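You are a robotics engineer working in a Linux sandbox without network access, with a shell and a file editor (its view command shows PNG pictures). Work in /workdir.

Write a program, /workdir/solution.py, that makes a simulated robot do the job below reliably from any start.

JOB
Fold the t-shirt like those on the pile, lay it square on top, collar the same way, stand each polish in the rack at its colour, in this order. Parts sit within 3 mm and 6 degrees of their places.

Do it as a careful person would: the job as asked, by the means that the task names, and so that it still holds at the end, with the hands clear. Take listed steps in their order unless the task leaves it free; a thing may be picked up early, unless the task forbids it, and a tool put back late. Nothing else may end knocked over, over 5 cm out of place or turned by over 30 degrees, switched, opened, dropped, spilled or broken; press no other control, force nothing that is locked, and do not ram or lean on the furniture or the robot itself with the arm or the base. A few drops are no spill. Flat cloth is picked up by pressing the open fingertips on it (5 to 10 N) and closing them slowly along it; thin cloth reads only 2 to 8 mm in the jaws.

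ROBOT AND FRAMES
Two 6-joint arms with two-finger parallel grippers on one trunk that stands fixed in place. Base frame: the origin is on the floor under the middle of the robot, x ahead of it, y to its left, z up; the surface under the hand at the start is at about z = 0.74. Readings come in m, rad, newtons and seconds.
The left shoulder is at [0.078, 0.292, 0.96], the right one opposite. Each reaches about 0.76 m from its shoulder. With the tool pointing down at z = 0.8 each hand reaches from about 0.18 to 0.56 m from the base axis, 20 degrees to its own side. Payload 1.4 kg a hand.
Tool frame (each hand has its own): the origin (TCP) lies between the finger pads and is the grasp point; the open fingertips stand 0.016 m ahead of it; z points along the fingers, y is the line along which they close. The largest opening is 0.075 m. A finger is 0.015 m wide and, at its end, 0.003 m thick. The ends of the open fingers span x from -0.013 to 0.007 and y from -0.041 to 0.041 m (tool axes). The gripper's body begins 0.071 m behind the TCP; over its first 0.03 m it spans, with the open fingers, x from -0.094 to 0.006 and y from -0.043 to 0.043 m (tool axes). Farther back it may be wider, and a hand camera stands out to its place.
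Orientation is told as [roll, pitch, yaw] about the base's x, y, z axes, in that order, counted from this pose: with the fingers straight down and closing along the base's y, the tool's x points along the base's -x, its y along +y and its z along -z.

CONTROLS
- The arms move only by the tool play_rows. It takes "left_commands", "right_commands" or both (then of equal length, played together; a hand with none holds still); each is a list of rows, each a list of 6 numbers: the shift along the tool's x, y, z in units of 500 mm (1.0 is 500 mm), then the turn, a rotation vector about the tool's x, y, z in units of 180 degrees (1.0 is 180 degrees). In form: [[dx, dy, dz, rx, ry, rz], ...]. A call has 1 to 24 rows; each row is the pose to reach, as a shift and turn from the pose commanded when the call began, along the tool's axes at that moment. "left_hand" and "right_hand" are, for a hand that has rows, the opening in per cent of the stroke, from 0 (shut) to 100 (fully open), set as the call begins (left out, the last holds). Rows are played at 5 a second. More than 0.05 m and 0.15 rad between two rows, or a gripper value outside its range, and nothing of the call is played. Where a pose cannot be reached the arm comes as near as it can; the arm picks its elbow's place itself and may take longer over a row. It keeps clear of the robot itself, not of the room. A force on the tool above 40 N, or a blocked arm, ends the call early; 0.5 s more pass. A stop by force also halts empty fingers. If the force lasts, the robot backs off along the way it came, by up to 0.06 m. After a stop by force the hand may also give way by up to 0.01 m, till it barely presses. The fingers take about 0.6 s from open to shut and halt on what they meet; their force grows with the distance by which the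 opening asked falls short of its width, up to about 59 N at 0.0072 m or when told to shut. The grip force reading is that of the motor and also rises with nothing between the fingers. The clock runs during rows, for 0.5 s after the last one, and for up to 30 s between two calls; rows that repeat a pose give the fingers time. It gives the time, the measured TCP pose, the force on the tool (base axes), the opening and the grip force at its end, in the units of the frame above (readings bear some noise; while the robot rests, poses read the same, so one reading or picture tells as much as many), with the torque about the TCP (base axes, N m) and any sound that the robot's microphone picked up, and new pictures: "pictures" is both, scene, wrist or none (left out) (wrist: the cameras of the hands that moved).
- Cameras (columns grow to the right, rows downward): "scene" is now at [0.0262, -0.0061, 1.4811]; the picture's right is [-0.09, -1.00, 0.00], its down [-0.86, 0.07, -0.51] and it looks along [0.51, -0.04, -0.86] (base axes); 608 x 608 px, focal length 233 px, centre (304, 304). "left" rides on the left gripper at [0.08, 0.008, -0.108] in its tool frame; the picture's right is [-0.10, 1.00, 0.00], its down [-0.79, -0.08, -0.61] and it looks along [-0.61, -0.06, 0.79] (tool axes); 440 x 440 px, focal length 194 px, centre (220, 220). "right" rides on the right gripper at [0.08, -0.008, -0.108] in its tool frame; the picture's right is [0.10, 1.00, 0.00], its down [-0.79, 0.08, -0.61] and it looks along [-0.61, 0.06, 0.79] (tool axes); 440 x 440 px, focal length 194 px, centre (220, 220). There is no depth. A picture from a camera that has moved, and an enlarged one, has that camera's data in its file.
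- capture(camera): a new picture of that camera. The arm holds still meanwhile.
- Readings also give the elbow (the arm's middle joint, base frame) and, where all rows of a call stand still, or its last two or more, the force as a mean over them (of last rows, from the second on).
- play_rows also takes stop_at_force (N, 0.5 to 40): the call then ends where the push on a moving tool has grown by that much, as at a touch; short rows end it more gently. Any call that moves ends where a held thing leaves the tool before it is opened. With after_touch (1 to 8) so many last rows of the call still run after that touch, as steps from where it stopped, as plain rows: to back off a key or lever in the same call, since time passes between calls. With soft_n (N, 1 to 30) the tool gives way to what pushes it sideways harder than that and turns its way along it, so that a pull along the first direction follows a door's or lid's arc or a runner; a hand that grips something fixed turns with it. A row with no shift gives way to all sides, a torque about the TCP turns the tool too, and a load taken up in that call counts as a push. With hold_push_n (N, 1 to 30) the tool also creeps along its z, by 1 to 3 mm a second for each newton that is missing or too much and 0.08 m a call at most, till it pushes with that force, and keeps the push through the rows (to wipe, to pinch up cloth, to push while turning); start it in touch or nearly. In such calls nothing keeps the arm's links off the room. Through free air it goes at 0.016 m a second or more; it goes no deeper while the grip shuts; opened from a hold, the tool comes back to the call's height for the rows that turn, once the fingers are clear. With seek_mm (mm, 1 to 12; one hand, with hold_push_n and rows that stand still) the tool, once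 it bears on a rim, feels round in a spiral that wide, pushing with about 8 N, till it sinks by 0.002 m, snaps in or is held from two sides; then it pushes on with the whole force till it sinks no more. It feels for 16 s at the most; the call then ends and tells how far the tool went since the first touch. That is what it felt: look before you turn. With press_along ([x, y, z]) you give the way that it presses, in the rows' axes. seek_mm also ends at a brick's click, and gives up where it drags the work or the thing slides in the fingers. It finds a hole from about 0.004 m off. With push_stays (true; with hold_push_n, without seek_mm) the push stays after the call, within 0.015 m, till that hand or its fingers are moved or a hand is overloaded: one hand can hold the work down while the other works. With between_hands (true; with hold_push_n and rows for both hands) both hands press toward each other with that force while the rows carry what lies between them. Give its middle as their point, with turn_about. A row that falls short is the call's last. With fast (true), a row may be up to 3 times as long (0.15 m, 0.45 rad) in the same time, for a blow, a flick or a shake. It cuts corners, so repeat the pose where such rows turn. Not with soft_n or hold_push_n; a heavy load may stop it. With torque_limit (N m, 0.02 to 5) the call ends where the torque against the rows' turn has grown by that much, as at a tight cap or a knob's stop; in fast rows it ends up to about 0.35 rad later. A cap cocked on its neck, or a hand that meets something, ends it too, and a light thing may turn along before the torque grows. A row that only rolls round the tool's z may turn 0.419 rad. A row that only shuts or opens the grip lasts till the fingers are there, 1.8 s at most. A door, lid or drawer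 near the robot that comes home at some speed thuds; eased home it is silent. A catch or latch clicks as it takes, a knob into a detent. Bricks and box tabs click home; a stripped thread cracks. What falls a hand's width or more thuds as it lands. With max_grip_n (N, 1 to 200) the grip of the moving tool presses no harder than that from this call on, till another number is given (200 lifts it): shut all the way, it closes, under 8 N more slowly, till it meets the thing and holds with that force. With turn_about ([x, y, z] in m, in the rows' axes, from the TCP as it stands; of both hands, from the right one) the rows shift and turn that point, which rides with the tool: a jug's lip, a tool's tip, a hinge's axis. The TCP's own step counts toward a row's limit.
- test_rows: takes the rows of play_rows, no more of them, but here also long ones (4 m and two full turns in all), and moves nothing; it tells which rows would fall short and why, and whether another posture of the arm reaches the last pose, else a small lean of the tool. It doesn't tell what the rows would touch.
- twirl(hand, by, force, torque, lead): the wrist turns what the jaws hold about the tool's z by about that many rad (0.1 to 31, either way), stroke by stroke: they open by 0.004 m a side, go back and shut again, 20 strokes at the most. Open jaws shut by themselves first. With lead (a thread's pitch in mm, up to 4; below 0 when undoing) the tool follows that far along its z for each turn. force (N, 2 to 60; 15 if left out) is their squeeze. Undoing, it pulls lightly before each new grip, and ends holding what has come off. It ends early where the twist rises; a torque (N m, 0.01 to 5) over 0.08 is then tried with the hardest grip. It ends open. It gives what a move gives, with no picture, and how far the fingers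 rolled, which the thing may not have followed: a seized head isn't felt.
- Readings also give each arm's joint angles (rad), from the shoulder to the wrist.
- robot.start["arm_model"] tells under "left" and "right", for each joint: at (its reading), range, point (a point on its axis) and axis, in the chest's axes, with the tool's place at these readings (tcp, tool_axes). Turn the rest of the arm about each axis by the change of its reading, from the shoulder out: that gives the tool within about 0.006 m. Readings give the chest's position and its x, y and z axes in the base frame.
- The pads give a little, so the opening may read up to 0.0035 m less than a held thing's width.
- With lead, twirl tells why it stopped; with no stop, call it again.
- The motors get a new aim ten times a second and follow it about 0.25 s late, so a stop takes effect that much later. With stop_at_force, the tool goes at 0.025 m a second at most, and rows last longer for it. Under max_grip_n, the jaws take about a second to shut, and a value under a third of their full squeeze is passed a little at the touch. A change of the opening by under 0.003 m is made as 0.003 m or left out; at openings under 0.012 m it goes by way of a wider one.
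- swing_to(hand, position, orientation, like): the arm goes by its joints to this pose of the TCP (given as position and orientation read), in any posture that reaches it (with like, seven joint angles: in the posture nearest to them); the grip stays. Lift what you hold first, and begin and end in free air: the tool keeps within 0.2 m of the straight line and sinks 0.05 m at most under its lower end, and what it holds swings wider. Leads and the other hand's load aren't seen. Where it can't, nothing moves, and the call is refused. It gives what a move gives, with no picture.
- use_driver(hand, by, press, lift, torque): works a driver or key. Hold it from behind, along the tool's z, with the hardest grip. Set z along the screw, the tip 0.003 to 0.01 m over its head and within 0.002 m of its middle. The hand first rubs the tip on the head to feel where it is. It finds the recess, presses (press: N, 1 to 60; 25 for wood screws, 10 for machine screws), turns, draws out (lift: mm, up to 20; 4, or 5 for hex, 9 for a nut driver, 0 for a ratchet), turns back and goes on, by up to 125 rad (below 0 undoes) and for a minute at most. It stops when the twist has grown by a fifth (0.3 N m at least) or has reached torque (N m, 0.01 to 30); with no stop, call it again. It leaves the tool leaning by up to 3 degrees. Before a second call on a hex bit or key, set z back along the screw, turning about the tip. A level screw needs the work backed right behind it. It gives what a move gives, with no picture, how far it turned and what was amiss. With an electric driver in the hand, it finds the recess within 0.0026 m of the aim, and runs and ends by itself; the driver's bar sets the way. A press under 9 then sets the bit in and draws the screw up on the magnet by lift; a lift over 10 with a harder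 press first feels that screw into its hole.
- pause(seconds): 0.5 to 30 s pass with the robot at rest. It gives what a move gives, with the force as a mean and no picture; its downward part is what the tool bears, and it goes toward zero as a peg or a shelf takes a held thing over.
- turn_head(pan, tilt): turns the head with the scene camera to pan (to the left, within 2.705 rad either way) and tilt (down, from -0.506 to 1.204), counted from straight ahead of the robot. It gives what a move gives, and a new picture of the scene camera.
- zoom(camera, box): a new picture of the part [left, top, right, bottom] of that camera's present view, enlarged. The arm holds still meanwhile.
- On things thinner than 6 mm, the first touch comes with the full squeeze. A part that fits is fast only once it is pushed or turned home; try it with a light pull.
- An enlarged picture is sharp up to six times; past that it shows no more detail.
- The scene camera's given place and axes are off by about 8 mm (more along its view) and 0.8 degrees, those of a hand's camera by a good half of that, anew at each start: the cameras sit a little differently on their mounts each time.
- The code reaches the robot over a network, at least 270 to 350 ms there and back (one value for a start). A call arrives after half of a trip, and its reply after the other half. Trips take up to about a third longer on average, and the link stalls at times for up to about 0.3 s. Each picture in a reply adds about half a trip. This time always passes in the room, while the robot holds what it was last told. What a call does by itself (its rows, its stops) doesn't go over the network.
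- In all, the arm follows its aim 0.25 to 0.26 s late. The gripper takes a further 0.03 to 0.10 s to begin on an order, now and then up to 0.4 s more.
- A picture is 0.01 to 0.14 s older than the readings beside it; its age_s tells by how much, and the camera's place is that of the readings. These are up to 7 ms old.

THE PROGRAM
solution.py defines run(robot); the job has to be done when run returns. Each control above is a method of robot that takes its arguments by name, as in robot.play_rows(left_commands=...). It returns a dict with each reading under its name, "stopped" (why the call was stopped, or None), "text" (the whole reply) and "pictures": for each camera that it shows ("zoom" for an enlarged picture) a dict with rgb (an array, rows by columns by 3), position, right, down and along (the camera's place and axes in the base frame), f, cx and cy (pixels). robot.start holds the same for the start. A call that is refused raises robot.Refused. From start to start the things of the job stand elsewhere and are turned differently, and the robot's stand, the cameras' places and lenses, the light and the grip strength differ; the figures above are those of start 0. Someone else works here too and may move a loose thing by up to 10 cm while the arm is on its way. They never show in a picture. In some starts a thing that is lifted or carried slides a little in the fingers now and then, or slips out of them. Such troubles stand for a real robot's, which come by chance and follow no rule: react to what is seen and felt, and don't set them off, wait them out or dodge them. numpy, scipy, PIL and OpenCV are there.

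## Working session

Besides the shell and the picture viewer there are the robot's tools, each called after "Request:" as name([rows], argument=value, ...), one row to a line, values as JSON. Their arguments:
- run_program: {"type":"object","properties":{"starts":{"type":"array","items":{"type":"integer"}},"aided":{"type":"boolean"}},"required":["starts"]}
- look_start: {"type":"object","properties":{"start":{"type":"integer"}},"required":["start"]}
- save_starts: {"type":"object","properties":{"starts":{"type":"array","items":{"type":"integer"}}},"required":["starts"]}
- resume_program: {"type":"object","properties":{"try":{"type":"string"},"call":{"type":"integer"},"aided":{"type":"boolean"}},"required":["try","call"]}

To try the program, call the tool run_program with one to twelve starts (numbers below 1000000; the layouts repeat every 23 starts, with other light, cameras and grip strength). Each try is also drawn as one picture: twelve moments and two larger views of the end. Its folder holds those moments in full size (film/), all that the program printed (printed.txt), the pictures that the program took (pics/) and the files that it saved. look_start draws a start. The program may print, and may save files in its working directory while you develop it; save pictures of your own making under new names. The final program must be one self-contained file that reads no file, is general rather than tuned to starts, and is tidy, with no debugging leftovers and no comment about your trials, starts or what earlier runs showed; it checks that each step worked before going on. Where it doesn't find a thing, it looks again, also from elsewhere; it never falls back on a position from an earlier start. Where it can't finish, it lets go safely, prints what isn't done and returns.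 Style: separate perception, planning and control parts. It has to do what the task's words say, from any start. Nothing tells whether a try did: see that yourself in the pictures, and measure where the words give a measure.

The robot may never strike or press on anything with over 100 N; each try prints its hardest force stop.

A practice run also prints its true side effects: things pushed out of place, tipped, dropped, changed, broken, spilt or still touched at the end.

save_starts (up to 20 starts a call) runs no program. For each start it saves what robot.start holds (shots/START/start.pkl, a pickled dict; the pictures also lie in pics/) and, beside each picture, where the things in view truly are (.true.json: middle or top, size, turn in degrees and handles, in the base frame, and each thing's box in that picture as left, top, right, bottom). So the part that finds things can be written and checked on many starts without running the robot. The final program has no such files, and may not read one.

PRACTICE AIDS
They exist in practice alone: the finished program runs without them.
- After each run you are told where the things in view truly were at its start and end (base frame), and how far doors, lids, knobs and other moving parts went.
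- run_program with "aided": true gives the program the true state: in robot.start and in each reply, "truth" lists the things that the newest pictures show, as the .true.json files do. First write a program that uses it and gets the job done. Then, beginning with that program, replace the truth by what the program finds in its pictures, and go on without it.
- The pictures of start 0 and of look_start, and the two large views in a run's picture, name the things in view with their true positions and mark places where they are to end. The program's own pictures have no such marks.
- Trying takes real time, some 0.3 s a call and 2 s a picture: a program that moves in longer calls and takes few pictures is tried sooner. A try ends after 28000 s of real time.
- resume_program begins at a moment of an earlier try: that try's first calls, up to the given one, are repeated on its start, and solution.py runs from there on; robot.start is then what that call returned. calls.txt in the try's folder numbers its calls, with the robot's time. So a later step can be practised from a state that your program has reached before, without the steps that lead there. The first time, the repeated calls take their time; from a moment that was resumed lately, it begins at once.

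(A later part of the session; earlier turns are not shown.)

View /workdir/m_a_strip.png

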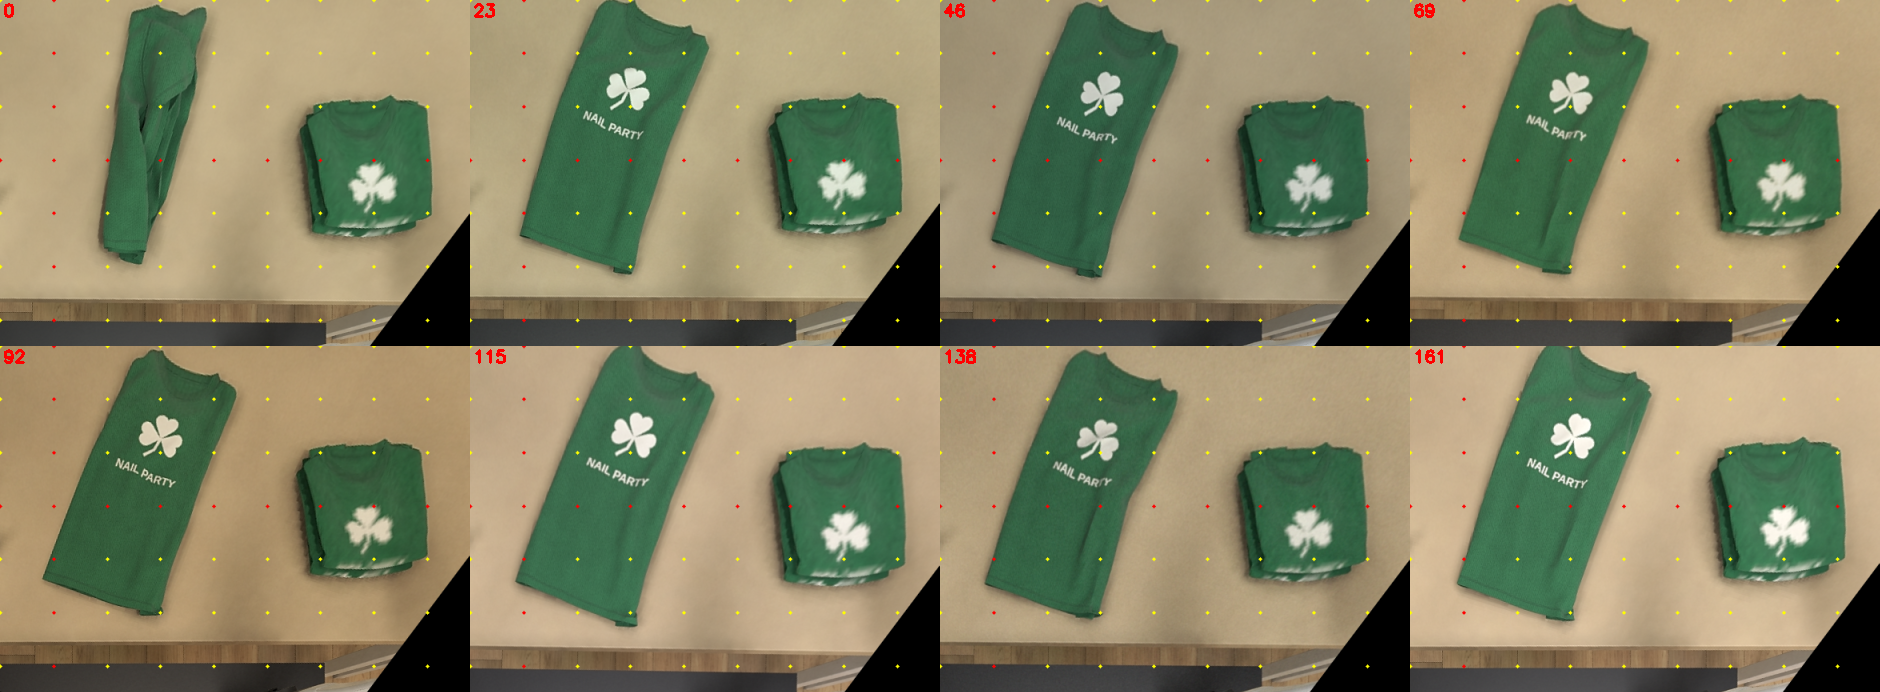

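View /workdir/m_b_packet.png

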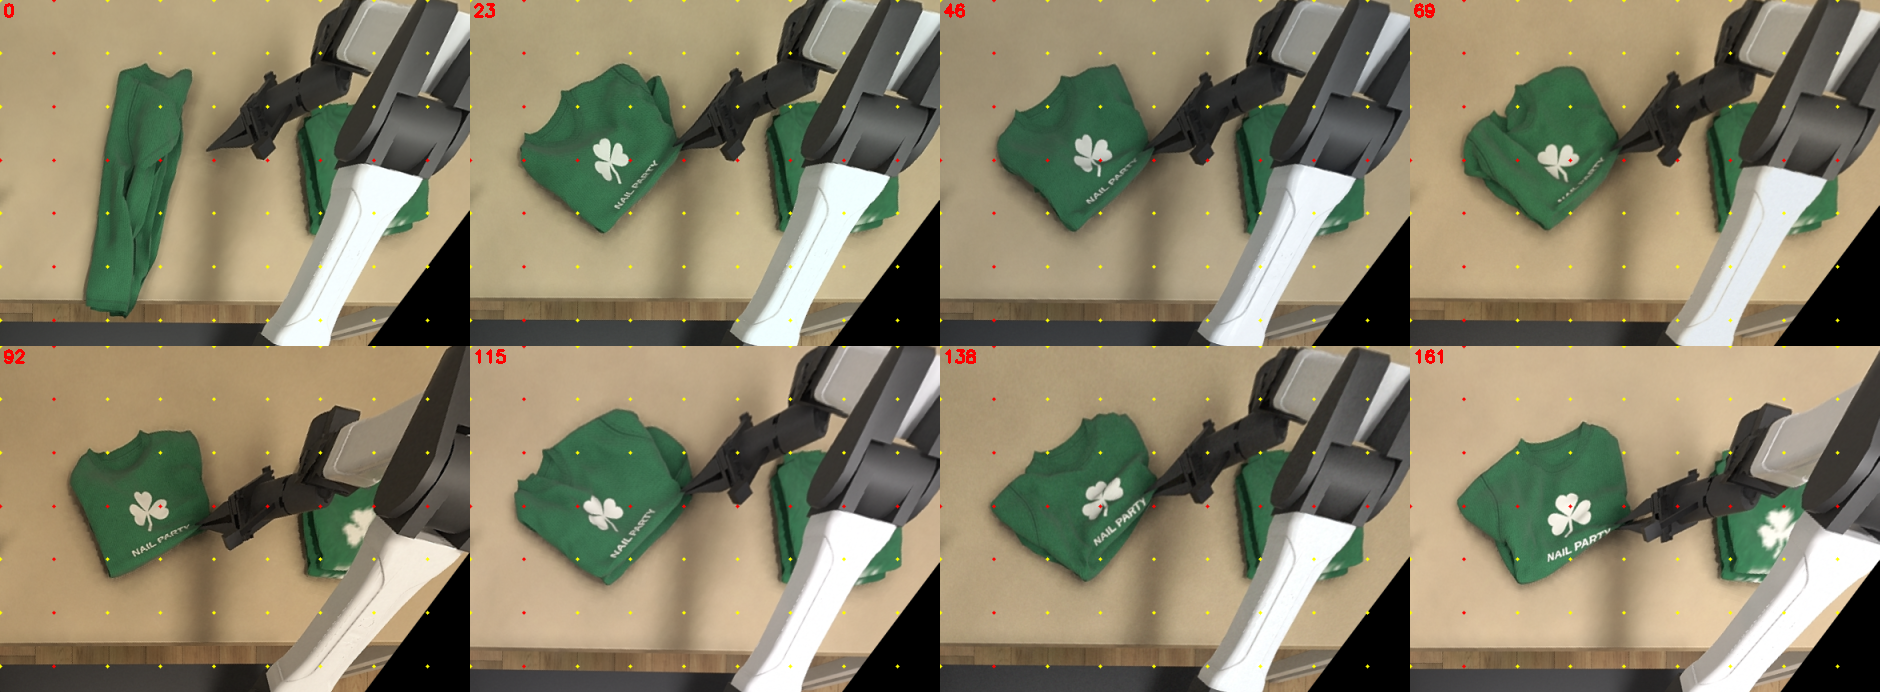

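View /workdir/m_c_end.png

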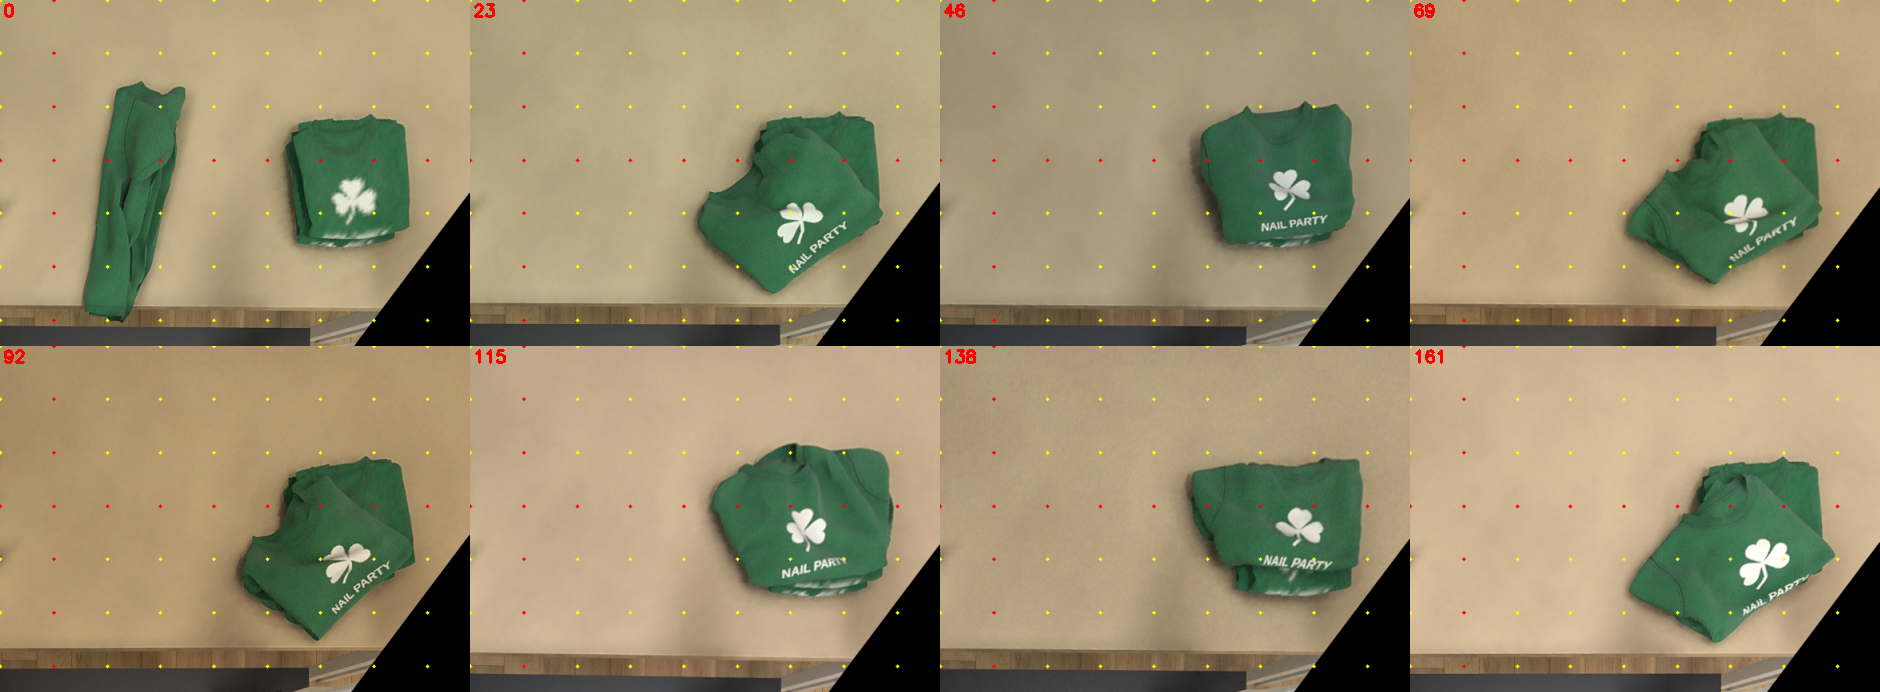

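View /workdir/m_a_slid.png

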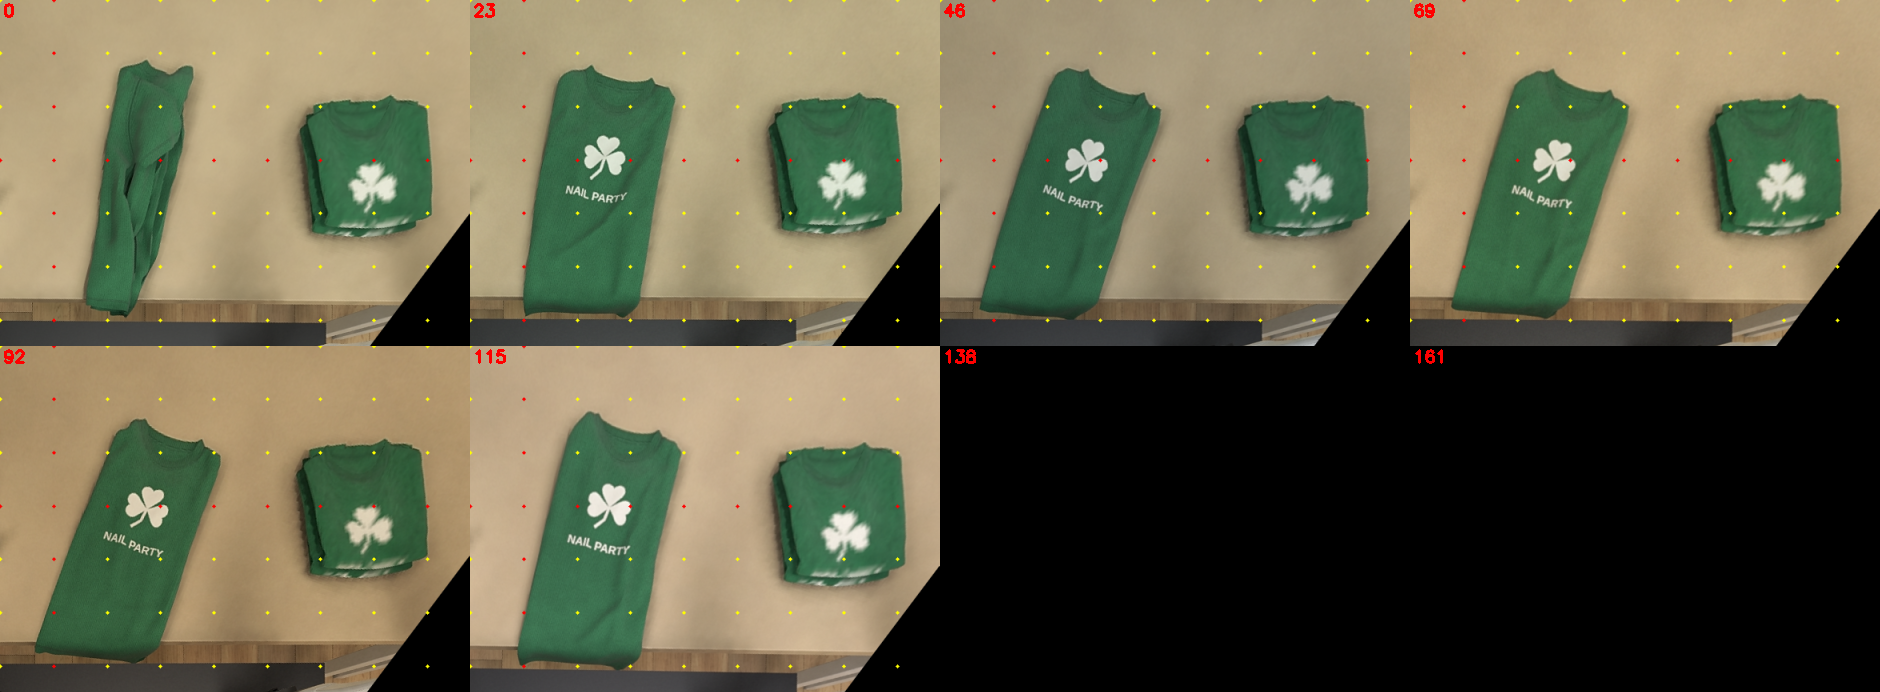

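```bash
cd /workdir; cut -c1-230 runs/015_start46/log.txt; echo; head -30 runs/015_start0/log.txt | cut -c1-230; echo; cut -c1-230 runs/015_start47/log.txt; for s in 23 69 92 115 138 161; do echo $s; grep -E "^\{|pinch|left az|STRIP|model" runs/015_start$s/log.txt | cut -c1-200; done
```

```text
V 2
   6.0 clear l p [0.3577 0.5002 0.9315] err [-2.3  0.2  1.5] rot [0.  0.1 0.1] F [-5.2, -2.1, -1.9] gap 0.0749 0.1 
   6.0 clear r p [ 0.1606 -0.6382  0.9304] err [0.6 1.8 0.4] rot [ 0.   0.2 -0.2] F [1.5, -6.9, 2.3] gap 0.0749 0.0 
   truth {'centre': [0.524, -0.14, 0.742], 'top_z': 0.747, 'own_corners': [[0.264, 0.042, 0.742], [0.264, -0.322, 0.743], [0.651, -0.415, 0.743], [0.651, 0.134, 0.743]], 'lies_open': 1.0, 'neck': [0.748, -0.14, 0.742]}
off [0.0053 0.0032] [ 0.271 -0.421] [0.7675 0.1325]
{ (1, 75, 0.025, 6, 40, 0.82, 15)
   9.7 wait r p [ 0.5489 -0.5011  0.8844] err [-1.1 -1.1  4.4] rot [-0.1 -0.4 -0.2] F [-14.3, 5.6, -3.4] gap 0.055 0.0 
  15.5 above l p [ 0.2738 -0.2459  0.7943] err [-0.2  1.6  4.3] rot [-0.2 -0.2  0.2] F [4.0, -9.9, -1.5] gap 0.0499 0.1 
  16.7 above l p [ 0.2729 -0.2481  0.7432] err [-1.1 -0.6  5.2] rot [-0.3 -0.2  0.2] F [0.8, 0.3, 1.1] gap 0.0499 0.0 
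  18.8 press l p [ 0.2752 -0.2513  0.7418] err [ 1.2 -3.8  3.8] rot [-2.1 -0.9  0.1] F [0.8, -2.5, 5.2] gap 0.0499 0.1 
  22.8 pinch l p [ 0.2823 -0.2627  0.7402] err [  8.3 -15.2   2.2] rot [-6.2 -2.7  0.1] F [-0.6, 2.1, 8.3] gap 0.0016 58.2 
  24.2 up l p [ 0.2908 -0.2322  0.7563] err [ -4.   17.9 -48. ] rot [1.1 0.4 0.2] F [-4.7, 8.4, -1.1] gap 0.0016 58.7 
  25.9 aside l p [ 0.3327 -0.1323  0.8021] err [-1.3 -4.8 12.1] rot [-0.2  0.6 -0.4] F [2.5, -5.6, -1.5] gap 0.0016 59.2 
   truth {'centre': [0.513, -0.14, 0.746], 'top_z': 0.816, 'own_corners': [[0.248, 0.027, 0.742], [0.296, -0.167, 0.764], [0.629, -0.419, 0.742], [0.634, 0.126, 0.742]], 'lies_open': 0.9, 'neck': [0.734, -0.148, 0.742]}
  29.0 above r p [ 0.7005 -0.2529  0.7528] err [ 5.5  2.6 10.8] rot [ 0.2 -1.3  0.1] F [-16.5, -1.4, 3.6] gap 0.055 0.0 
  31.0 press r p [ 0.7031 -0.2518  0.7528] err [ 8.1  3.7 10.8] rot [ 0.6 -3.5  0.2] F [6.1, 0.1, 4.8] gap 0.055 0.0 
  36.9 pinch r p [ 0.7132 -0.2507  0.7516] err [18.2  4.8  9.6] rot [ 1.  -9.   0.2] F [0.7, 0.3, 8.2] gap 0.0039 21.6 
  38.3 up r p [ 0.6554 -0.2536  0.7552] err [-17.2  -0.1 -51.1] rot [ 0.3 -1.2  0.3] F [12.7, 1.4, -3.3] gap 0.0039 20.7 
  41.1 lift l p [ 0.2956 -0.1639  1.1338] err [ 2.1 -6.3  3.8] rot [0.8 1.1 0.3] F [-1.9, 7.8, -8.9] gap 0.0016 59.4 
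  41.1 lift r p [ 0.6961 -0.2714  1.1213] err [-4.6  0.8 -8.7] rot [-0.4  2.   0.2] F [-10.8, 0.0, -6.0] gap 0.0035 20.4 
  45.7 lay l p [ 0.2914 -0.1764  0.7664] err [ 3.5 -3.8 14.4] rot [-0.  -0.2 -0. ] F [-4.4, 13.6, 0.6] gap 0.0016 59.0 
  45.7 lay r p [ 0.6765 -0.323   0.7593] err [-4.4  3.8  7.3] rot [ 0.1 -0.6  0.4] F [9.0, -3.0, -2.5] gap 0.0035 20.4 
  49.0 away l p [ 0.3075 -0.1264  0.8806] err [-0.5 -3.9  8.6] rot [0.5 0.1 0.1] F [-5.9, 12.4, -2.0] gap 0.0257 0.0 
  49.0 away r p [ 0.6477 -0.3569  0.8795] err [-3.2 -0.2  7.5] rot [ 0.3 -0.7 -0.4] F [-16.4, 0.8, -3.0] gap 0.0257 0.0 
  53.6 clear l p [0.3626 0.4969 0.9421] err [ 2.6 -3.1 12.1] rot [ 0.4  0.1 -0. ] F [6.9, 4.3, 2.1] gap 0.0257 0.0 
  53.6 clear r p [ 0.1573 -0.641   0.9316] err [-2.7 -1.   1.6] rot [-0.   0.2 -0. ] F [1.5, -5.0, 1.7] gap 0.0257 0.0 
   truth {'centre': [0.543, -0.174, 0.747], 'top_z': 0.766, 'own_corners': [[0.32, -0.066, 0.742], [0.273, -0.158, 0.741], [0.682, -0.175, 0.748], [0.636, -0.219, 0.741]], 'lies_open': 0.57, 'neck': [0.743, -0.254, 0.742]}
STRIP ang -19.249526977539062 len 0.47115730396012967 box 0.22388461912954133 widths [0.215, 0.213, 0.212, 0.215, 0.215]
  58.8 above r p [ 0.4531 -0.1344  0.7435] err [-3.6  0.7 10.5] rot [ 0.4 -0.1  0.3] F [2.4, 1.1, 5.9] gap 0.0749 0.1 
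  61.2 slide r p [ 0.3233 -0.1062  0.7436] err [13.3  8.9 10.6] rot [ 2.  -2.7 -0.4] F [4.3, -0.1, 3.7] gap 0.0749 0.1 
  62.8 off r p [ 0.3226 -0.1147  0.8286] err [-7.3  0.4 -1.4] rot [ 0.   0.6 -0.2] F [0.0, -0.2, -2.7] gap 0.0749 0.1 
  66.9 clear r p [ 0.1553 -0.6408  0.9337] err [-4.7 -0.8  3.7] rot [-0.2  0.   0.1] F [-1.8, 4.6, -1.0] gap 0.0749 0.0 
   truth {'centre': [0.421, -0.147, 0.744], 'top_z': 0.763, 'own_corners': [[0.219, -0.043, 0.71], [0.227, -0.131, 0.673], [0.558, -0.144, 0.746], [0.519, -0.196, 0.741]], 'lies_open': 0.53, 'neck': [0.624, -0.221, 0.742]}
STRIP2 -19.630706787109375 [ 0.4498 -0.0383] [ 0.3782 -0.239 ]
left az,tilt -90 17.999999999999986 right -83.79012312638874
  72.5 above l p [ 0.4269 -0.0719  0.7591] err [ 3.7 -4.6 17.1] rot [-0.1 -0.5  0.3] F [1.3, -0.6, 1.3] gap 0.0745 0.1 
  72.5 above r p [ 0.3647 -0.2244  0.7469] err [-2.1 -2.   4.9] rot [-0.4 -0.4 -0.1] F [-2.2, -0.1, 3.8] gap 0.0749 0.1 
  74.6 press l p [ 0.4268 -0.0698  0.7472] err [ 3.7 -2.5  5.2] rot [-0.2 -0.5  0.2] F [2.2, -4.0, 2.9] gap 0.0745 0.7 
  80.4 pinch l p [ 0.4305 -0.0735  0.7433] err [ 7.4 -6.2  1.3] rot [-2.1 -0.8 -0. ] F [-1.5, 0.2, 9.0] gap 0.007 11.7 
  82.5 press r p [ 0.3661 -0.2212  0.7455] err [-0.6  1.1  3.5] rot [ 1.5 -0.8 -0.2] F [-1.8, 0.0, 6.6] gap 0.0749 0.0 
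  88.4 pinch r p [ 0.3733 -0.2188  0.7445] err [6.5 3.5 2.5] rot [ 4.1 -3.   0.4] F [-1.9, -0.7, 9.9] gap 0.0074 10.8 
  90.0 up l p [ 0.4141 -0.0694  0.7665] err [  5.    7.2 -34. ] rot [-0.   0.3 -0.2] F [1.2, 0.0, -1.7] gap 0.0066 10.4 
  90.0 up r p [ 0.3569 -0.2099  0.7822] err [ -6.   -6.2 -17.6] rot [0.3 0.1 0.1] F [1.2, -0.2, -2.6] gap 0.007 9.2 
  95.1 lift l p [ 0.5714 -0.0124  1.0062] err [-0.5 -5.   4.2] rot [-0.   0.3 -0.6] F [2.3, -0.9, 0.2] gap 0.0062 9.6 
  95.1 lift r p [ 0.6736 -0.133   1.0054] err [-6.9  3.9  3.4] rot [1.  1.4 0.8] F [-9.2, -0.6, -3.3] gap 0.007 9.1 
  98.1 lay l p [ 0.3982 -0.1571  0.771 ] err [ 2.5 -1.8 13. ] rot [-0.7 -0.2 -0.1] F [5.2, -8.4, -2.2] gap 0.0062 8.2 
  98.1 lay r p [ 0.5006 -0.2833  0.7571] err [-3.7  1.4 -0.9] rot [ 0.3  1.3 -0. ] F [5.0, -0.4, -0.3] gap 0.007 9.0 
 100.7 away l p [ 0.3661 -0.1256  0.8561] err [ 0.4 -0.3 -1.9] rot [1.1 0.4 0.3] F [8.3, -10.8, -0.3] gap 0.0304 0.0 
 105.3 clear l p [0.364  0.4997 0.9366] err [ 4.  -0.3  6.6] rot [ 0.3 -0.1  0.3] F [6.7, 2.2, 1.8] gap 0.0304 0.2 
   truth {'centre': [0.503, -0.165, 0.758], 'top_z': 0.791, 'own_corners': [[0.496, -0.089, 0.744], [0.652, -0.182, 0.744], [0.587, -0.148, 0.741], [0.5, -0.106, 0.75]], 'lies_open': 0.32, 'neck': [0.607, -0.09, 0.742]}
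model yaw err 5.715222598216883
 109.2 drag1 r p [ 0.595  -0.5161  0.818 ] err [-1.2  4.3 -2. ] rot [0.5 0.6 0.2] F [13.5, -8.6, -0.8] gap 0.007 8.9 
   truth {'centre': [0.576, -0.393, 0.763], 'top_z': 0.827, 'own_corners': [[0.56, -0.292, 0.746], [0.721, -0.38, 0.742], [0.652, -0.355, 0.747], [0.568, -0.31, 0.749]], 'lies_open': 0.32, 'neck': [0.66, -0.299, 0.742]}
 113.8 drag2 r p [ 0.3802 -0.6576  0.7992] err [5.6 3.7 6.2] rot [ 0.5 -0.9  0.4] F [-5.2, 15.0, 1.3] gap 0.007 8.8 
 116.1 away r p [ 0.3561 -0.6702  0.8816] err [ 1.8  2.2 -4.1] rot [ 0.  -0.4 -0.3] F [-0.2, 1.0, -1.2] gap 0.03 0.2 
    TEXT ['right hand out of reach, approached as far as the arm can: row 6 (row 6: joint 4 at its end (1 is at the shoulder); short by 0.008 m and 0.0 rad)']
 117.9 clear r p [ 0.1594 -0.6429  0.931 ] err [-0.6 -2.9  1. ] rot [-0.2  0.5 -0. ] F [3.1, -8.3, 2.9] gap 0.03 0.0 
   truth {'centre': [0.465, -0.536, 0.789], 'top_z': 0.812, 'own_corners': [[0.54, -0.449, 0.785], [0.586, -0.631, 0.792], [0.548, -0.559, 0.787], [0.529, -0.466, 0.794]], 'lies_open': 0.33, 'neck': [0.589, -0.531, 0.781]}
   truth {'centre': [0.465, -0.536, 0.789], 'top_z': 0.812, 'own_corners': [[0.54, -0.449, 0.785], [0.586, -0.631, 0.792], [0.548, -0.559, 0.787], [0.529, -0.466, 0.794]], 'lies_open': 0.33, 'neck': [0.589, -0.531, 0.781]}

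V 0
   5.7 clear l p [0.3592 0.4977 0.9299] err [-0.8 -2.3 -0.1] rot [-0.1  0.4 -0.1] F [-4.0, -2.6, -1.3] gap 0.0749 0.0 
   5.7 clear r p [ 0.162  -0.6387  0.9301] err [2.  1.3 0.1] rot [0.3 0.1 0.1] F [-1.2, 6.1, -2.7] gap 0.0749 0.1 
   truth {'centre': [0.524, -0.14, 0.742], 'top_z': 0.747, 'own_corners': [[0.264, 0.042, 0.742], [0.264, -0.322, 0.743], [0.651, -0.415, 0.743], [0.651, 0.134, 0.743]], 'lies_open': 1.0, 'neck': [0.748, -0.14, 0.742]}
off [0.0134 0.0027] [ 0.262 -0.424] [0.7615 0.137 ]
{ (1, 50, 0.02, 6, 40, 0.8, 15)
   9.5 wait r p [ 0.5509 -0.5003  0.8832] err [ 0.9 -0.3  3.2] rot [-0.2 -0.1 -0.2] F [-12.2, 5.1, -3.3] gap 0.055 0.1 
  15.2 above l p [ 0.2752 -0.2482  0.7898] err [ 1.2 -0.7 -0.2] rot [-0.2 -0.2  0.6] F [-3.9, 10.3, 0.5] gap 0.0499 0.0 
  16.4 above l p [ 0.274  -0.2503  0.743 ] err [ 0.  -2.8  5. ] rot [-0.7 -0.5  0.3] F [0.4, -3.0, 1.7] gap 0.0499 0.0 
  18.5 press l p [ 0.2757 -0.2518  0.7415] err [ 1.7 -4.3  3.5] rot [-2.1 -0.9  0.3] F [0.7, -1.7, 5.1] gap 0.0499 0.0 
  22.5 pinch l p [ 0.2829 -0.2635  0.7404] err [  8.9 -16.    2.4] rot [-6.2 -2.5  0.3] F [0.7, -2.0, 7.3] gap 0.0019 59.3 
  23.9 up l p [ 0.2909 -0.2356  0.7579] err [ -3.9  14.5 -46.3] rot [0.8 0.4 0.2] F [-2.1, 3.7, -1.9] gap 0.0019 59.7 
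  25.9 aside l p [ 0.3327 -0.1298  0.7944] err [-1.3 -2.3  4.4] rot [ 0.2  0.5 -0.4] F [5.1, -9.0, -2.4] gap 0.0019 59.1 
   truth {'centre': [0.511, -0.139, 0.746], 'top_z': 0.807, 'own_corners': [[0.246, 0.026, 0.742], [0.293, -0.161, 0.769], [0.623, -0.418, 0.742], [0.632, 0.125, 0.742]], 'lies_open': 0.9, 'neck': [0.732, -0.149, 0.742]}
  29.0 above r p [ 0.699  -0.2541  0.7545] err [ 6.   2.4 12.5] rot [ 0.2 -1.6  0.1] F [10.6, 0.1, -1.3] gap 0.055 0.0 
  31.1 press r p [ 0.7029 -0.2547  0.7521] err [ 9.9  1.8 10.1] rot [ 0.6 -4.   0.2] F [2.4, -0.3, 5.6] gap 0.055 0.2 
  34.0 pinch r p [ 0.7083 -0.2526  0.7523] err [15.3  3.9 10.3] rot [ 1.  -7.2  0.3] F [5.3, 0.5, 7.8] gap 0.0031 58.9 
  35.4 up r p [ 0.6543 -0.257   0.762 ] err [-16.3  -2.4 -44.3] rot [0.2 0.1 0.1] F [11.6, 1.0, -3.9] gap 0.0031 58.9 
  38.3 lift l p [ 0.2974 -0.1596  1.1324] err [ 4.  -2.   2.4] rot [0.4 0.8 0.2] F [-2.1, 5.7, -6.7] gap 0.0019 59.0 
  38.3 lift r p [ 0.6984 -0.27    1.1267] err [-2.4  2.2 -3.3] rot [-0.2  2.4  0.6] F [-6.0, 1.0, -3.7] gap 0.0029 59.8 
  40.1 lay l p [ 0.3166 -0.1106  1.0959] err [ 28.7  62.  343.9] rot [-19.6 -13.2  -0.9] F [-5.1, 8.1, -8.0] gap 0.0019 59.1 stopped in row 5 (right hand): the force on the tool passed its limit at 40 N (the readings are from afte
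  40.1 lay r p [ 0.7161 -0.2396  1.0955] err [ 35.2  87.2 343.5] rot [-25.1 -20.5  -7.9] F [6.6, 1.2, 2.5] gap 0.0031 59.4 stopped in row 5 (right hand): the force on the tool passed its limit at 40 N (the readings are from after 
    TEXT ['stops so far: 1, the hardest at 40 N', 'stopped in row 5 (right hand): the force on the tool passed its limit at 40 N (the readings are from after the stop); the commanded pose is now the measured one']
  41.8 away l p [ 0.3138 -0.1078  1.1032] err [ -22.8  -47.2 -112.8] rot [15.8 14.9 -2.8] F [3.0, -4.4, 3.8] gap 0.0259 0.0 
  41.8 away r p [ 0.6792 -0.242   1.1302] err [ -6.9  27.6 -85.3] rot [20.5 12.2 -4.6] F [9.9, 0.6, 7.4] gap 0.0262 0.0 
    TEXT ['left hand out of reach, approached as far as the arm can: row 3 (row 3: joint 4 at its end (1 is at the shoulder); short by 0.018 m and 0.0 rad)', 'stops so far: 1, the hardest at 40 N']
  47.0 clear l p [0.3594 0.4964 0.9274] err [-0.6 -3.6 -2.6] rot [-0.2 -0.8 -0.4] F [0.1, -0.4, 1.2] gap 0.0259 0.0 
  47.0 clear r p [ 0.1567 -0.6386  0.928 ] err [-3.3  1.4 -2. ] rot [ 0.1  0.7 -0.4] F [-2.7, 6.5, -2.8] gap 0.0262 0.0 
    TEXT ['stops so far: 1, the hardest at 40 N']
   truth {'centre': [0.55, -0.177, 0.757], 'top_z': 0.789, 'own_corners': [[0.302, -0.131, 0.742], [0.309, -0.168, 0.766], [0.644, -0.253, 0.753], [0.654, -0.177, 0.741]], 'lies_open': 0.32, 'neck': [0.753, -0.243, 0.753]}

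V 8
   6.0 clear l p [0.3589 0.4984 0.931 ] err [-1.1 -1.6  1. ] rot [ 0.2  0.2 -0.1] F [5.2, 3.2, 1.5] gap 0.0751 0.1 
   6.0 clear r p [ 0.1611 -0.6408  0.9326] err [ 1.1 -0.8  2.6] rot [-0.4  0.1 -0.3] F [-0.5, 0.4, -3.3] gap 0.0751 0.1 
   truth {'centre': [0.474, -0.14, 0.742], 'top_z': 0.747, 'own_corners': [[0.214, 0.042, 0.742], [0.214, -0.322, 0.743], [0.601, -0.415, 0.743], [0.601, 0.134, 0.743]], 'lies_open': 1.0, 'neck': [0.698, -0.14, 0.742]}
off [0.0183 0.0081] [ 0.2125 -0.424 ] [0.703 0.128]
{ (1, 65, 0.02, 6, 40, 0.8, 15)
   9.9 wait r p [ 0.5512 -0.5004  0.8848] err [ 1.2 -0.4  4.8] rot [ 0.  -0.2  0. ] F [11.0, -4.2, 2.4] gap 0.0551 0.1 
  15.6 above l p [ 0.2589 -0.2268  0.7982] err [-2.2 -1.1  2.9] rot [-0.  -0.2  0.4] F [-5.9, 14.1, 0.3] gap 0.05 0.0 
  16.9 above l p [ 0.2229 -0.2494  0.7709] err [-1.1 -1.9 32.9] rot [-0.3 -0.1  0.4] F [5.1, -12.0, -1.2] gap 0.05 0.0 
    TEXT ["left hand out of reach, approached as far as the arm can: row 2 (row 2: the arm would meet the robot's body; short by 0.006 m and 0.0 rad)"]
  18.0 press l p [ 0.2241 -0.25    0.7703] err [ 1.2 -0.5 -0.6] rot [-0.2  0.  -0. ] F [3.0, -7.9, 0.1] gap 0.05 0.0 
    TEXT ["left hand out of reach, approached as far as the arm can: row 1 (row 1: the arm would meet the robot's body; short by 0.0 m and 0.0 rad)"]
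  19.7 pinch l p [ 0.2226 -0.2482  0.7666] err [-1.4  1.8 -3.7] rot [ 0.3 -0.1 -0.5] F [5.2, -13.2, -1.4] gap 0.0 28.3 
  21.3 up l p [ 0.2341 -0.2445  0.822 ] err [ -3.7   5.9 -15. ] rot [ 1.9  0.4 -0.3] F [-2.8, 4.5, 0.5] gap 0.0 27.8 
  23.3 aside l p [ 0.2837 -0.1335  0.7992] err [-0.3 -6.   9.2] rot [ 0.6  0.5 -0.7] F [5.0, -7.1, -2.3] gap 0.0 27.8 
   truth {'centre': [0.474, -0.14, 0.742], 'top_z': 0.747, 'own_corners': [[0.214, 0.042, 0.742], [0.214, -0.322, 0.743], [0.601, -0.415, 0.743], [0.601, 0.134, 0.743]], 'lies_open': 1.0, 'neck': [0.698, -0.14, 0.742]}
  26.8 above r p [ 0.6612 -0.2456  0.7473] err [2.2 1.9 5.3] rot [ 0.2 -0.2 -0.1] F [-17.5, -1.7, 2.1] gap 0.0551 0.2 
  28.9 press r p [ 0.6655 -0.2457  0.7464] err [6.5 1.8 4.4] rot [ 0.3 -2.3 -0. ] F [1.8, -0.1, 5.0] gap 0.0551 0.1 
  34.7 pinch r p [ 0.6751 -0.2458  0.7453] err [16.1  1.7  3.3] rot [ 0.4 -6.5 -0. ] F [1.2, 0.1, 8.9] gap 0.0052 12.7 
  36.2 up r p [ 0.6174 -0.2487  0.7577] err [-14.   -3.2 -50.6] rot [-0.2  0.4  0.1] F [-3.7, -1.4, -0.9] gap 0.0052 11.8 
  39.2 lift l p [ 0.2483 -0.1636  1.1387] err [ 4.9 -6.1  8.7] rot [ 0.8  0.9 -0.1] F [0.6, -3.4, 0.6] gap 0.0 27.5 
  39.2 lift r p [ 0.6514 -0.2697  1.1292] err [ 0.7  2.6 -0.8] rot [-0.4  1.4  0.1] F [-12.8, 0.3, -8.7] gap 0.0052 12.7 
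  43.8 lay l p [ 0.2476 -0.165   0.7757] err [ 9.6  7.6 23.7] rot [ 1.8  0.6 -0.1] F [3.5, -12.5, -0.7] gap 0.0 27.9 
  43.8 lay r p [ 0.6309 -0.3233  0.7617] err [-0.   3.4  9.7] rot [-0.1  0.  -0.1] F [-3.8, 1.4, 1.4] gap 0.005 10.9 
    TEXT ["left hand out of reach, approached as far as the arm can: row 18 (row 18: the arm would meet the robot's body; short by 0.012 m and 0.017 rad)"]
  46.8 away l p [ 0.2624 -0.119   0.8899] err [-5.3 -4.  -5.8] rot [ 0.4 -0.1 -0.5] F [5.8, -13.9, 2.2] gap 0.0259 0.1 
  46.8 away r p [ 0.6005 -0.3551  0.8813] err [-0.4 -1.8 -0.3] rot [ 0.3 -0.4  0.1] F [-13.3, 1.9, -3.0] gap 0.0259 0.0 
  52.0 clear l p [0.3609 0.4968 0.926 ] err [ 0.9 -3.2 -4. ] rot [-0.   0.2 -0.6] F [-2.2, -2.3, 0.0] gap 0.0259 0.1 
  52.0 clear r p [ 0.161  -0.6448  0.9271] err [ 1.  -4.8 -2.9] rot [ 0.2 -0.1  0.1] F [1.9, -5.1, 1.0] gap 0.0259 0.0 
   truth {'centre': [0.637, -0.225, 0.762], 'top_z': 0.81, 'own_corners': [[0.508, -0.093, 0.742], [0.61, -0.388, 0.742], [0.716, -0.214, 0.779], [0.69, -0.259, 0.741]], 'lies_open': 0.29, 'neck': [0.712, -0.273, 0.751]}
23
{ (1, 65, 0.02, 6, 40, 0.8, None)
  22.1 pinch l p [ 0.2822 -0.2628  0.7409] err [  8.2 -15.3   2.9] rot [-5.7 -2.4 -0. ] F [1.3, -3.1, 7.5] gap 0.0018 58.9 
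  34.0 pinch r p [ 0.7105 -0.252   0.752 ] err [15.5  2.5 10. ] rot [ 1.  -7.2  0.3] F [8.4, 0.5, 7.0] gap 0.003 58.6 
STRIP ang -18.816070556640625 len 0.46883429854143366 box 0.23161244225574967 widths [0.221, 0.217, 0.22, 0.22, 0.22]
STRIP2 -10.203971862792969 [ 0.4394 -0.0237] [ 0.4004 -0.2402]
left az,tilt -90 17.999999999999986 right -83.9534074442049
  77.8 pinch l p [ 0.4342 -0.0648  0.7435] err [ 9.7 -5.4  1.5] rot [-1.9 -1.   0.4] F [-2.2, -1.5, 8.3] gap 0.0063 9.5 
  85.9 pinch r p [ 0.3686 -0.2186  0.7443] err [4.  5.2 2.3] rot [ 4.5 -1.3  0.5] F [-3.9, -1.7, 11.7] gap 0.0075 17.5 
model yaw err 26.022709058218183
69
{ (1, 65, 0.03, 9, 40, 0.82, None)
  23.2 pinch l p [ 0.2837 -0.2618  0.7405] err [  9.7 -14.3   2.5] rot [-5.7 -2.2  0.4] F [0.1, 0.4, 8.6] gap 0.0018 58.9 
  35.1 pinch r p [ 0.7109 -0.2522  0.7525] err [16.9  4.3 10.5] rot [ 1.1 -7.1  0.3] F [12.0, 0.5, 5.0] gap 0.0032 58.6 
STRIP ang -19.568710327148438 len 0.4691308350139201 box 0.22171544798993698 widths [0.209, 0.206, 0.215, 0.215, 0.219]
STRIP2 -17.10272979736328 [ 0.4442 -0.036 ] [ 0.3815 -0.2397]
left az,tilt -90 17.999999999999986 right -83.01858950500025
  76.5 pinch l p [ 0.4292 -0.0801  0.7428] err [ 8.6 -8.1  0.8] rot [-2.5 -0.9  0.3] F [-2.1, 0.7, 9.7] gap 0.0028 58.7 
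  84.7 pinch r p [ 0.3746 -0.2109  0.7446] err [7.1 6.8 2.6] rot [ 6.  -2.2  0.7] F [-3.5, -1.5, 13.1] gap 0.0067 10.1 
model yaw err 26.61173318357389
92
{ (1, 50, 0.03, 9, 20, 0.8, None)
  22.4 pinch l p [ 0.2835 -0.2612  0.7411] err [  9.5 -13.7   3.1] rot [-5.3 -2.3  0.1] F [0.5, -2.8, 7.2] gap 0.0019 58.7 
  37.0 pinch r p [ 0.7092 -0.2478  0.7516] err [15.2  7.7  9.6] rot [ 1.  -8.6  0.1] F [0.3, 0.8, 9.6] gap 0.0037 22.1 
STRIP ang -19.746841430664062 len 0.4597224818359721 box 0.2298324975983762 widths [0.224, 0.216, 0.212, 0.205, 0.203]
STRIP2 -19.653823852539062 [ 0.4426 -0.0374] [ 0.3708 -0.2385]
left az,tilt -90 17.999999999999986 right -82.52352130975572
  81.2 pinch l p [ 0.4321 -0.0797  0.7425] err [ 11.8 -10.4   0.5] rot [-2.9 -1.4  0.2] F [-3.8, 3.1, 10.9] gap 0.0067 29.6 
  86.2 pinch r p [ 0.373  -0.2079  0.7455] err [5.8 7.  3.5] rot [ 5.  -2.2  0.6] F [-3.0, -1.0, 12.6] gap 0.0043 59.6 
model yaw err 30.62506920724006
115
{ (1, 65, 0.015, 9, 40, 0.85, 15)
  22.9 pinch l p [ 0.2839 -0.2616  0.7403] err [  9.9 -14.1   2.3] rot [-5.4 -2.7  0.3] F [-2.2, 2.7, 8.5] gap 0.0022 58.9 
  34.8 pinch r p [ 0.7074 -0.2551  0.7519] err [16.4  4.4  9.9] rot [ 1.2 -7.3  0.3] F [5.1, 0.6, 8.3] gap 0.0032 56.2 
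STRIP ang -20.556045532226562 len 0.48349697861625623 box 0.24034399621079655 widths [0.229, 0.222, 0.216, 0.215, 0.213]
STRIP2 -12.52880859375 [ 0.4381 -0.0348] [ 0.3916 -0.2441]
left az,tilt -90 17.999999999999986 right -86.33513334558145
  78.4 pinch l p [ 0.4349 -0.0737  0.7424] err [11.3 -9.6  0.4] rot [-2.9 -1.3  0.3] F [-1.6, 0.4, 11.5] gap 0.0066 14.2 
  83.2 pinch r p [ 0.3595 -0.2326  0.7423] err [-0.9  5.4  0.3] rot [ 5.2 -1.1  0.5] F [-2.6, 0.2, 12.8] gap 0.0023 58.3 
model yaw err 5.361508280493609
138
{ (0, 65, 0.02, 6, 40, 0.8, 15)
  23.2 pinch l p [ 0.2846 -0.2644  0.7413] err [ 10.6 -16.9   3.3] rot [-6.1 -2.7  0.2] F [3.6, -8.6, 6.2] gap 0.0019 59.0 
  38.0 pinch r p [ 0.7138 -0.2508  0.7519] err [16.8  3.7  9.9] rot [ 1.2 -8.9  0.3] F [0.7, 0.3, 9.1] gap 0.0041 18.8 
STRIP ang -20.095230102539062 len 0.4643892320238585 box 0.22700432226094547 widths [0.217, 0.216, 0.207, 0.214, 0.216]
left az,tilt -50.0 41.00000000000001 right -89.3210713446682
  68.7 pinch l p [ 0.5823 -0.0754  0.7336] err [10.7  0.9 -8.4] rot [-5.9 -5.2 -1.5] F [-1.7, -0.4, 7.7] gap 0.0022 58.8 
  76.8 pinch r p [ 0.5212 -0.2315  0.7452] err [ 6.3 -0.2  3.2] rot [ 3.6 -3.2  0.2] F [-3.3, -0.4, 10.0] gap 0.0067 16.1 
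model yaw err 5.699042218293812
161
{ (0, 50, 0.025, 9, 20, 0.82, None)
  22.5 pinch l p [ 0.2848 -0.2627  0.7404] err [ 10.8 -15.2   2.4] rot [-6.2 -2.8  0.2] F [-0.6, 0.3, 8.1] gap 0.0018 58.9 
  34.6 pinch r p [ 0.7096 -0.2484  0.7521] err [13.6  6.1 10.1] rot [ 1.2 -7.7  0.3] F [1.1, 0.1, 8.1] gap 0.0036 59.2 
STRIP ang -19.057708740234375 len 0.4800053357591386 box 0.2309185752687347 widths [0.217, 0.219, 0.225, 0.225, 0.223]
left az,tilt -45.0 39.99999999999999 right -90.0
  65.5 pinch l p [ 0.5888 -0.0857  0.7314] err [ 13.8  -1.6 -10.6] rot [-7.8 -7.9 -2. ] F [-8.8, 4.2, 11.7] gap 0.0026 24.5 
  73.5 pinch r p [ 0.5289 -0.2522  0.7443] err [11.  -2.9  2.3] rot [ 4.5 -3.6  0.5] F [-4.2, 0.0, 11.4] gap 0.0062 29.5 
model yaw err 30.10281447521855
```

View /workdir/runs/015_start46/film.png

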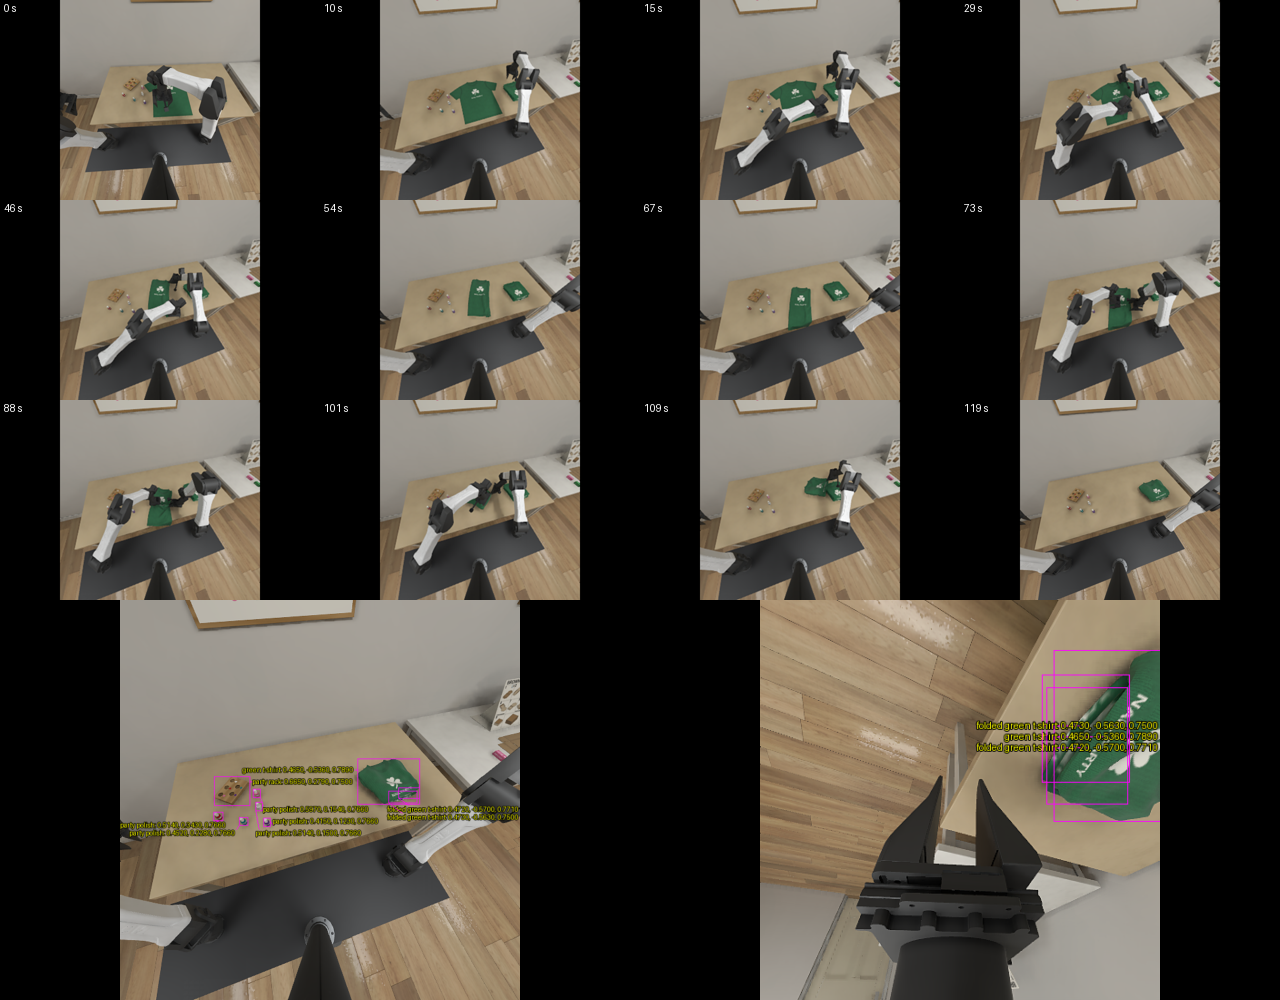

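```bash
cd /workdir; ls runs/015_start46/pics runs/015_start46/film; cat mont.py; cat runs/015_start46/calls.txt | cut -c1-150
```

```text
runs/015_start46/film:
00_0s.png
01_10s.png
02_15s.png
03_29s.png
04_46s.png
05_54s.png
06_67s.png
07_73s.png
08_88s.png
09_101s.png
10_109s.png
11_119s.png

runs/015_start46/pics:
000_left.json
000_left.png
000_right.json
000_right.png
000_scene.json
000_scene.png
001_scene.json
001_scene.png
003_zoom.json
003_zoom.png
014_zoom.json
014_zoom.png
027_zoom.json
027_zoom.png
034_zoom.json
034_zoom.png
038_left.json
038_left.png
041_right.json
041_right.png
044_scene.json
044_scene.png
049_zoom.json
049_zoom.png
052_zoom.json
052_zoom.png
057_zoom.json
057_zoom.png
058_zoom.json
058_zoom.png
import sys
from PIL import Image, ImageDraw
import os
def mont(files,out,cols=3,size=None):
    ims=[Image.open(f).convert('RGB') for f in files]
    if size: ims=[i.resize((size,int(size*i.height/i.width)),Image.LANCZOS) for i in ims]
    w=max(i.width for i in ims);h=max(i.height for i in ims)
    rows=(len(ims)+cols-1)//cols
    M=Image.new('RGB',(w*min(cols,len(ims)),h*rows))
    for k,(i,f) in enumerate(zip(ims,files)):
        ImageDraw.Draw(i).text((3,3),f.replace('runs/','').replace('pics/',''),fill=(255,0,0))
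        M.paste(i,(k%cols*w,k//cols*h))
    M.save(out)
if __name__=='__main__':
    mont(sys.argv[3:],'/workdir/m.png',int(sys.argv[1]),int(sys.argv[2]) or None)
1 1.4 s turn_head
2 6.0 s play_rows
3 6.3 s zoom
4 9.7 s play_rows
5 15.5 s play_rows
6 16.7 s play_rows
7 18.8 s play_rows
8 22.8 s play_rows
9 24.2 s play_rows
10 25.9 s play_rows
11 26.2 s zoom
12 29.0 s play_rows
13 31.0 s play_rows
14 36.9 s play_rows
15 38.3 s play_rows
16 41.1 s play_rows
17 45.7 s play_rows
18 49.0 s play_rows
19 53.6 s play_rows
20 53.9 s zoom
21 58.8 s play_rows
22 61.2 s play_rows
23 62.8 s play_rows
24 66.9 s play_rows
25 67.2 s zoom
26 72.5 s play_rows
27 74.6 s play_rows
28 80.4 s play_rows
29 82.5 s play_rows
30 88.4 s play_rows
31 90.0 s play_rows
32 95.1 s play_rows
33 98.1 s play_rows
34 100.7 s play_rows
35 105.3 s play_rows
36 105.6 s zoom
37 109.2 s play_rows
38 109.5 s zoom
39 113.8 s play_rows
40 116.1 s play_rows
41 117.9 s play_rows
42 118.2 s zoom
43 118.7 s zoom
```

```bash
cd /workdir; cat > crop.py <<'E'
import sys,cv2,numpy as np,glob
# crop.py run glob l t r b cols scale starts...
run,g=sys.argv[1:3]; l,t,r,b,cols=map(int,sys.argv[3:8]); sc=float(sys.argv[8]); ims=[]
for s in sys.argv[9:]:
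    pat,_,idx=g.partition('@'); f=sorted(glob.glob(f'runs/{run}_start{s}/{pat}'))
    try: im=cv2.imread(f[int(idx or -1)])[t:b,l:r]
    except Exception: im=np.zeros((b-t,r-l,3),np.uint8)
    im=cv2.resize(im,None,fx=sc,fy=sc,interpolation=cv2.INTER_CUBIC if sc>1 else cv2.INTER_AREA); cv2.putText(im,s,(3,16),0,0.55,(0,0,255),2); ims.append(im)
while len(ims)%cols: ims.append(ims[0]*0)
cv2.imwrite('m.png',np.vstack([np.hstack(ims[i:i+cols]) for i in range(0,len(ims),cols)]))
E
python3 crop.py 015 'pics/*scene.png' 200 170 380 350 4 2.5 23 46 69 92 115 138 161; cp m.png m0.png; python3 crop.py 015 'pics/*zoom.png' 0 0 608 608 3 1 46 115 138
```

```text
(no output)
```

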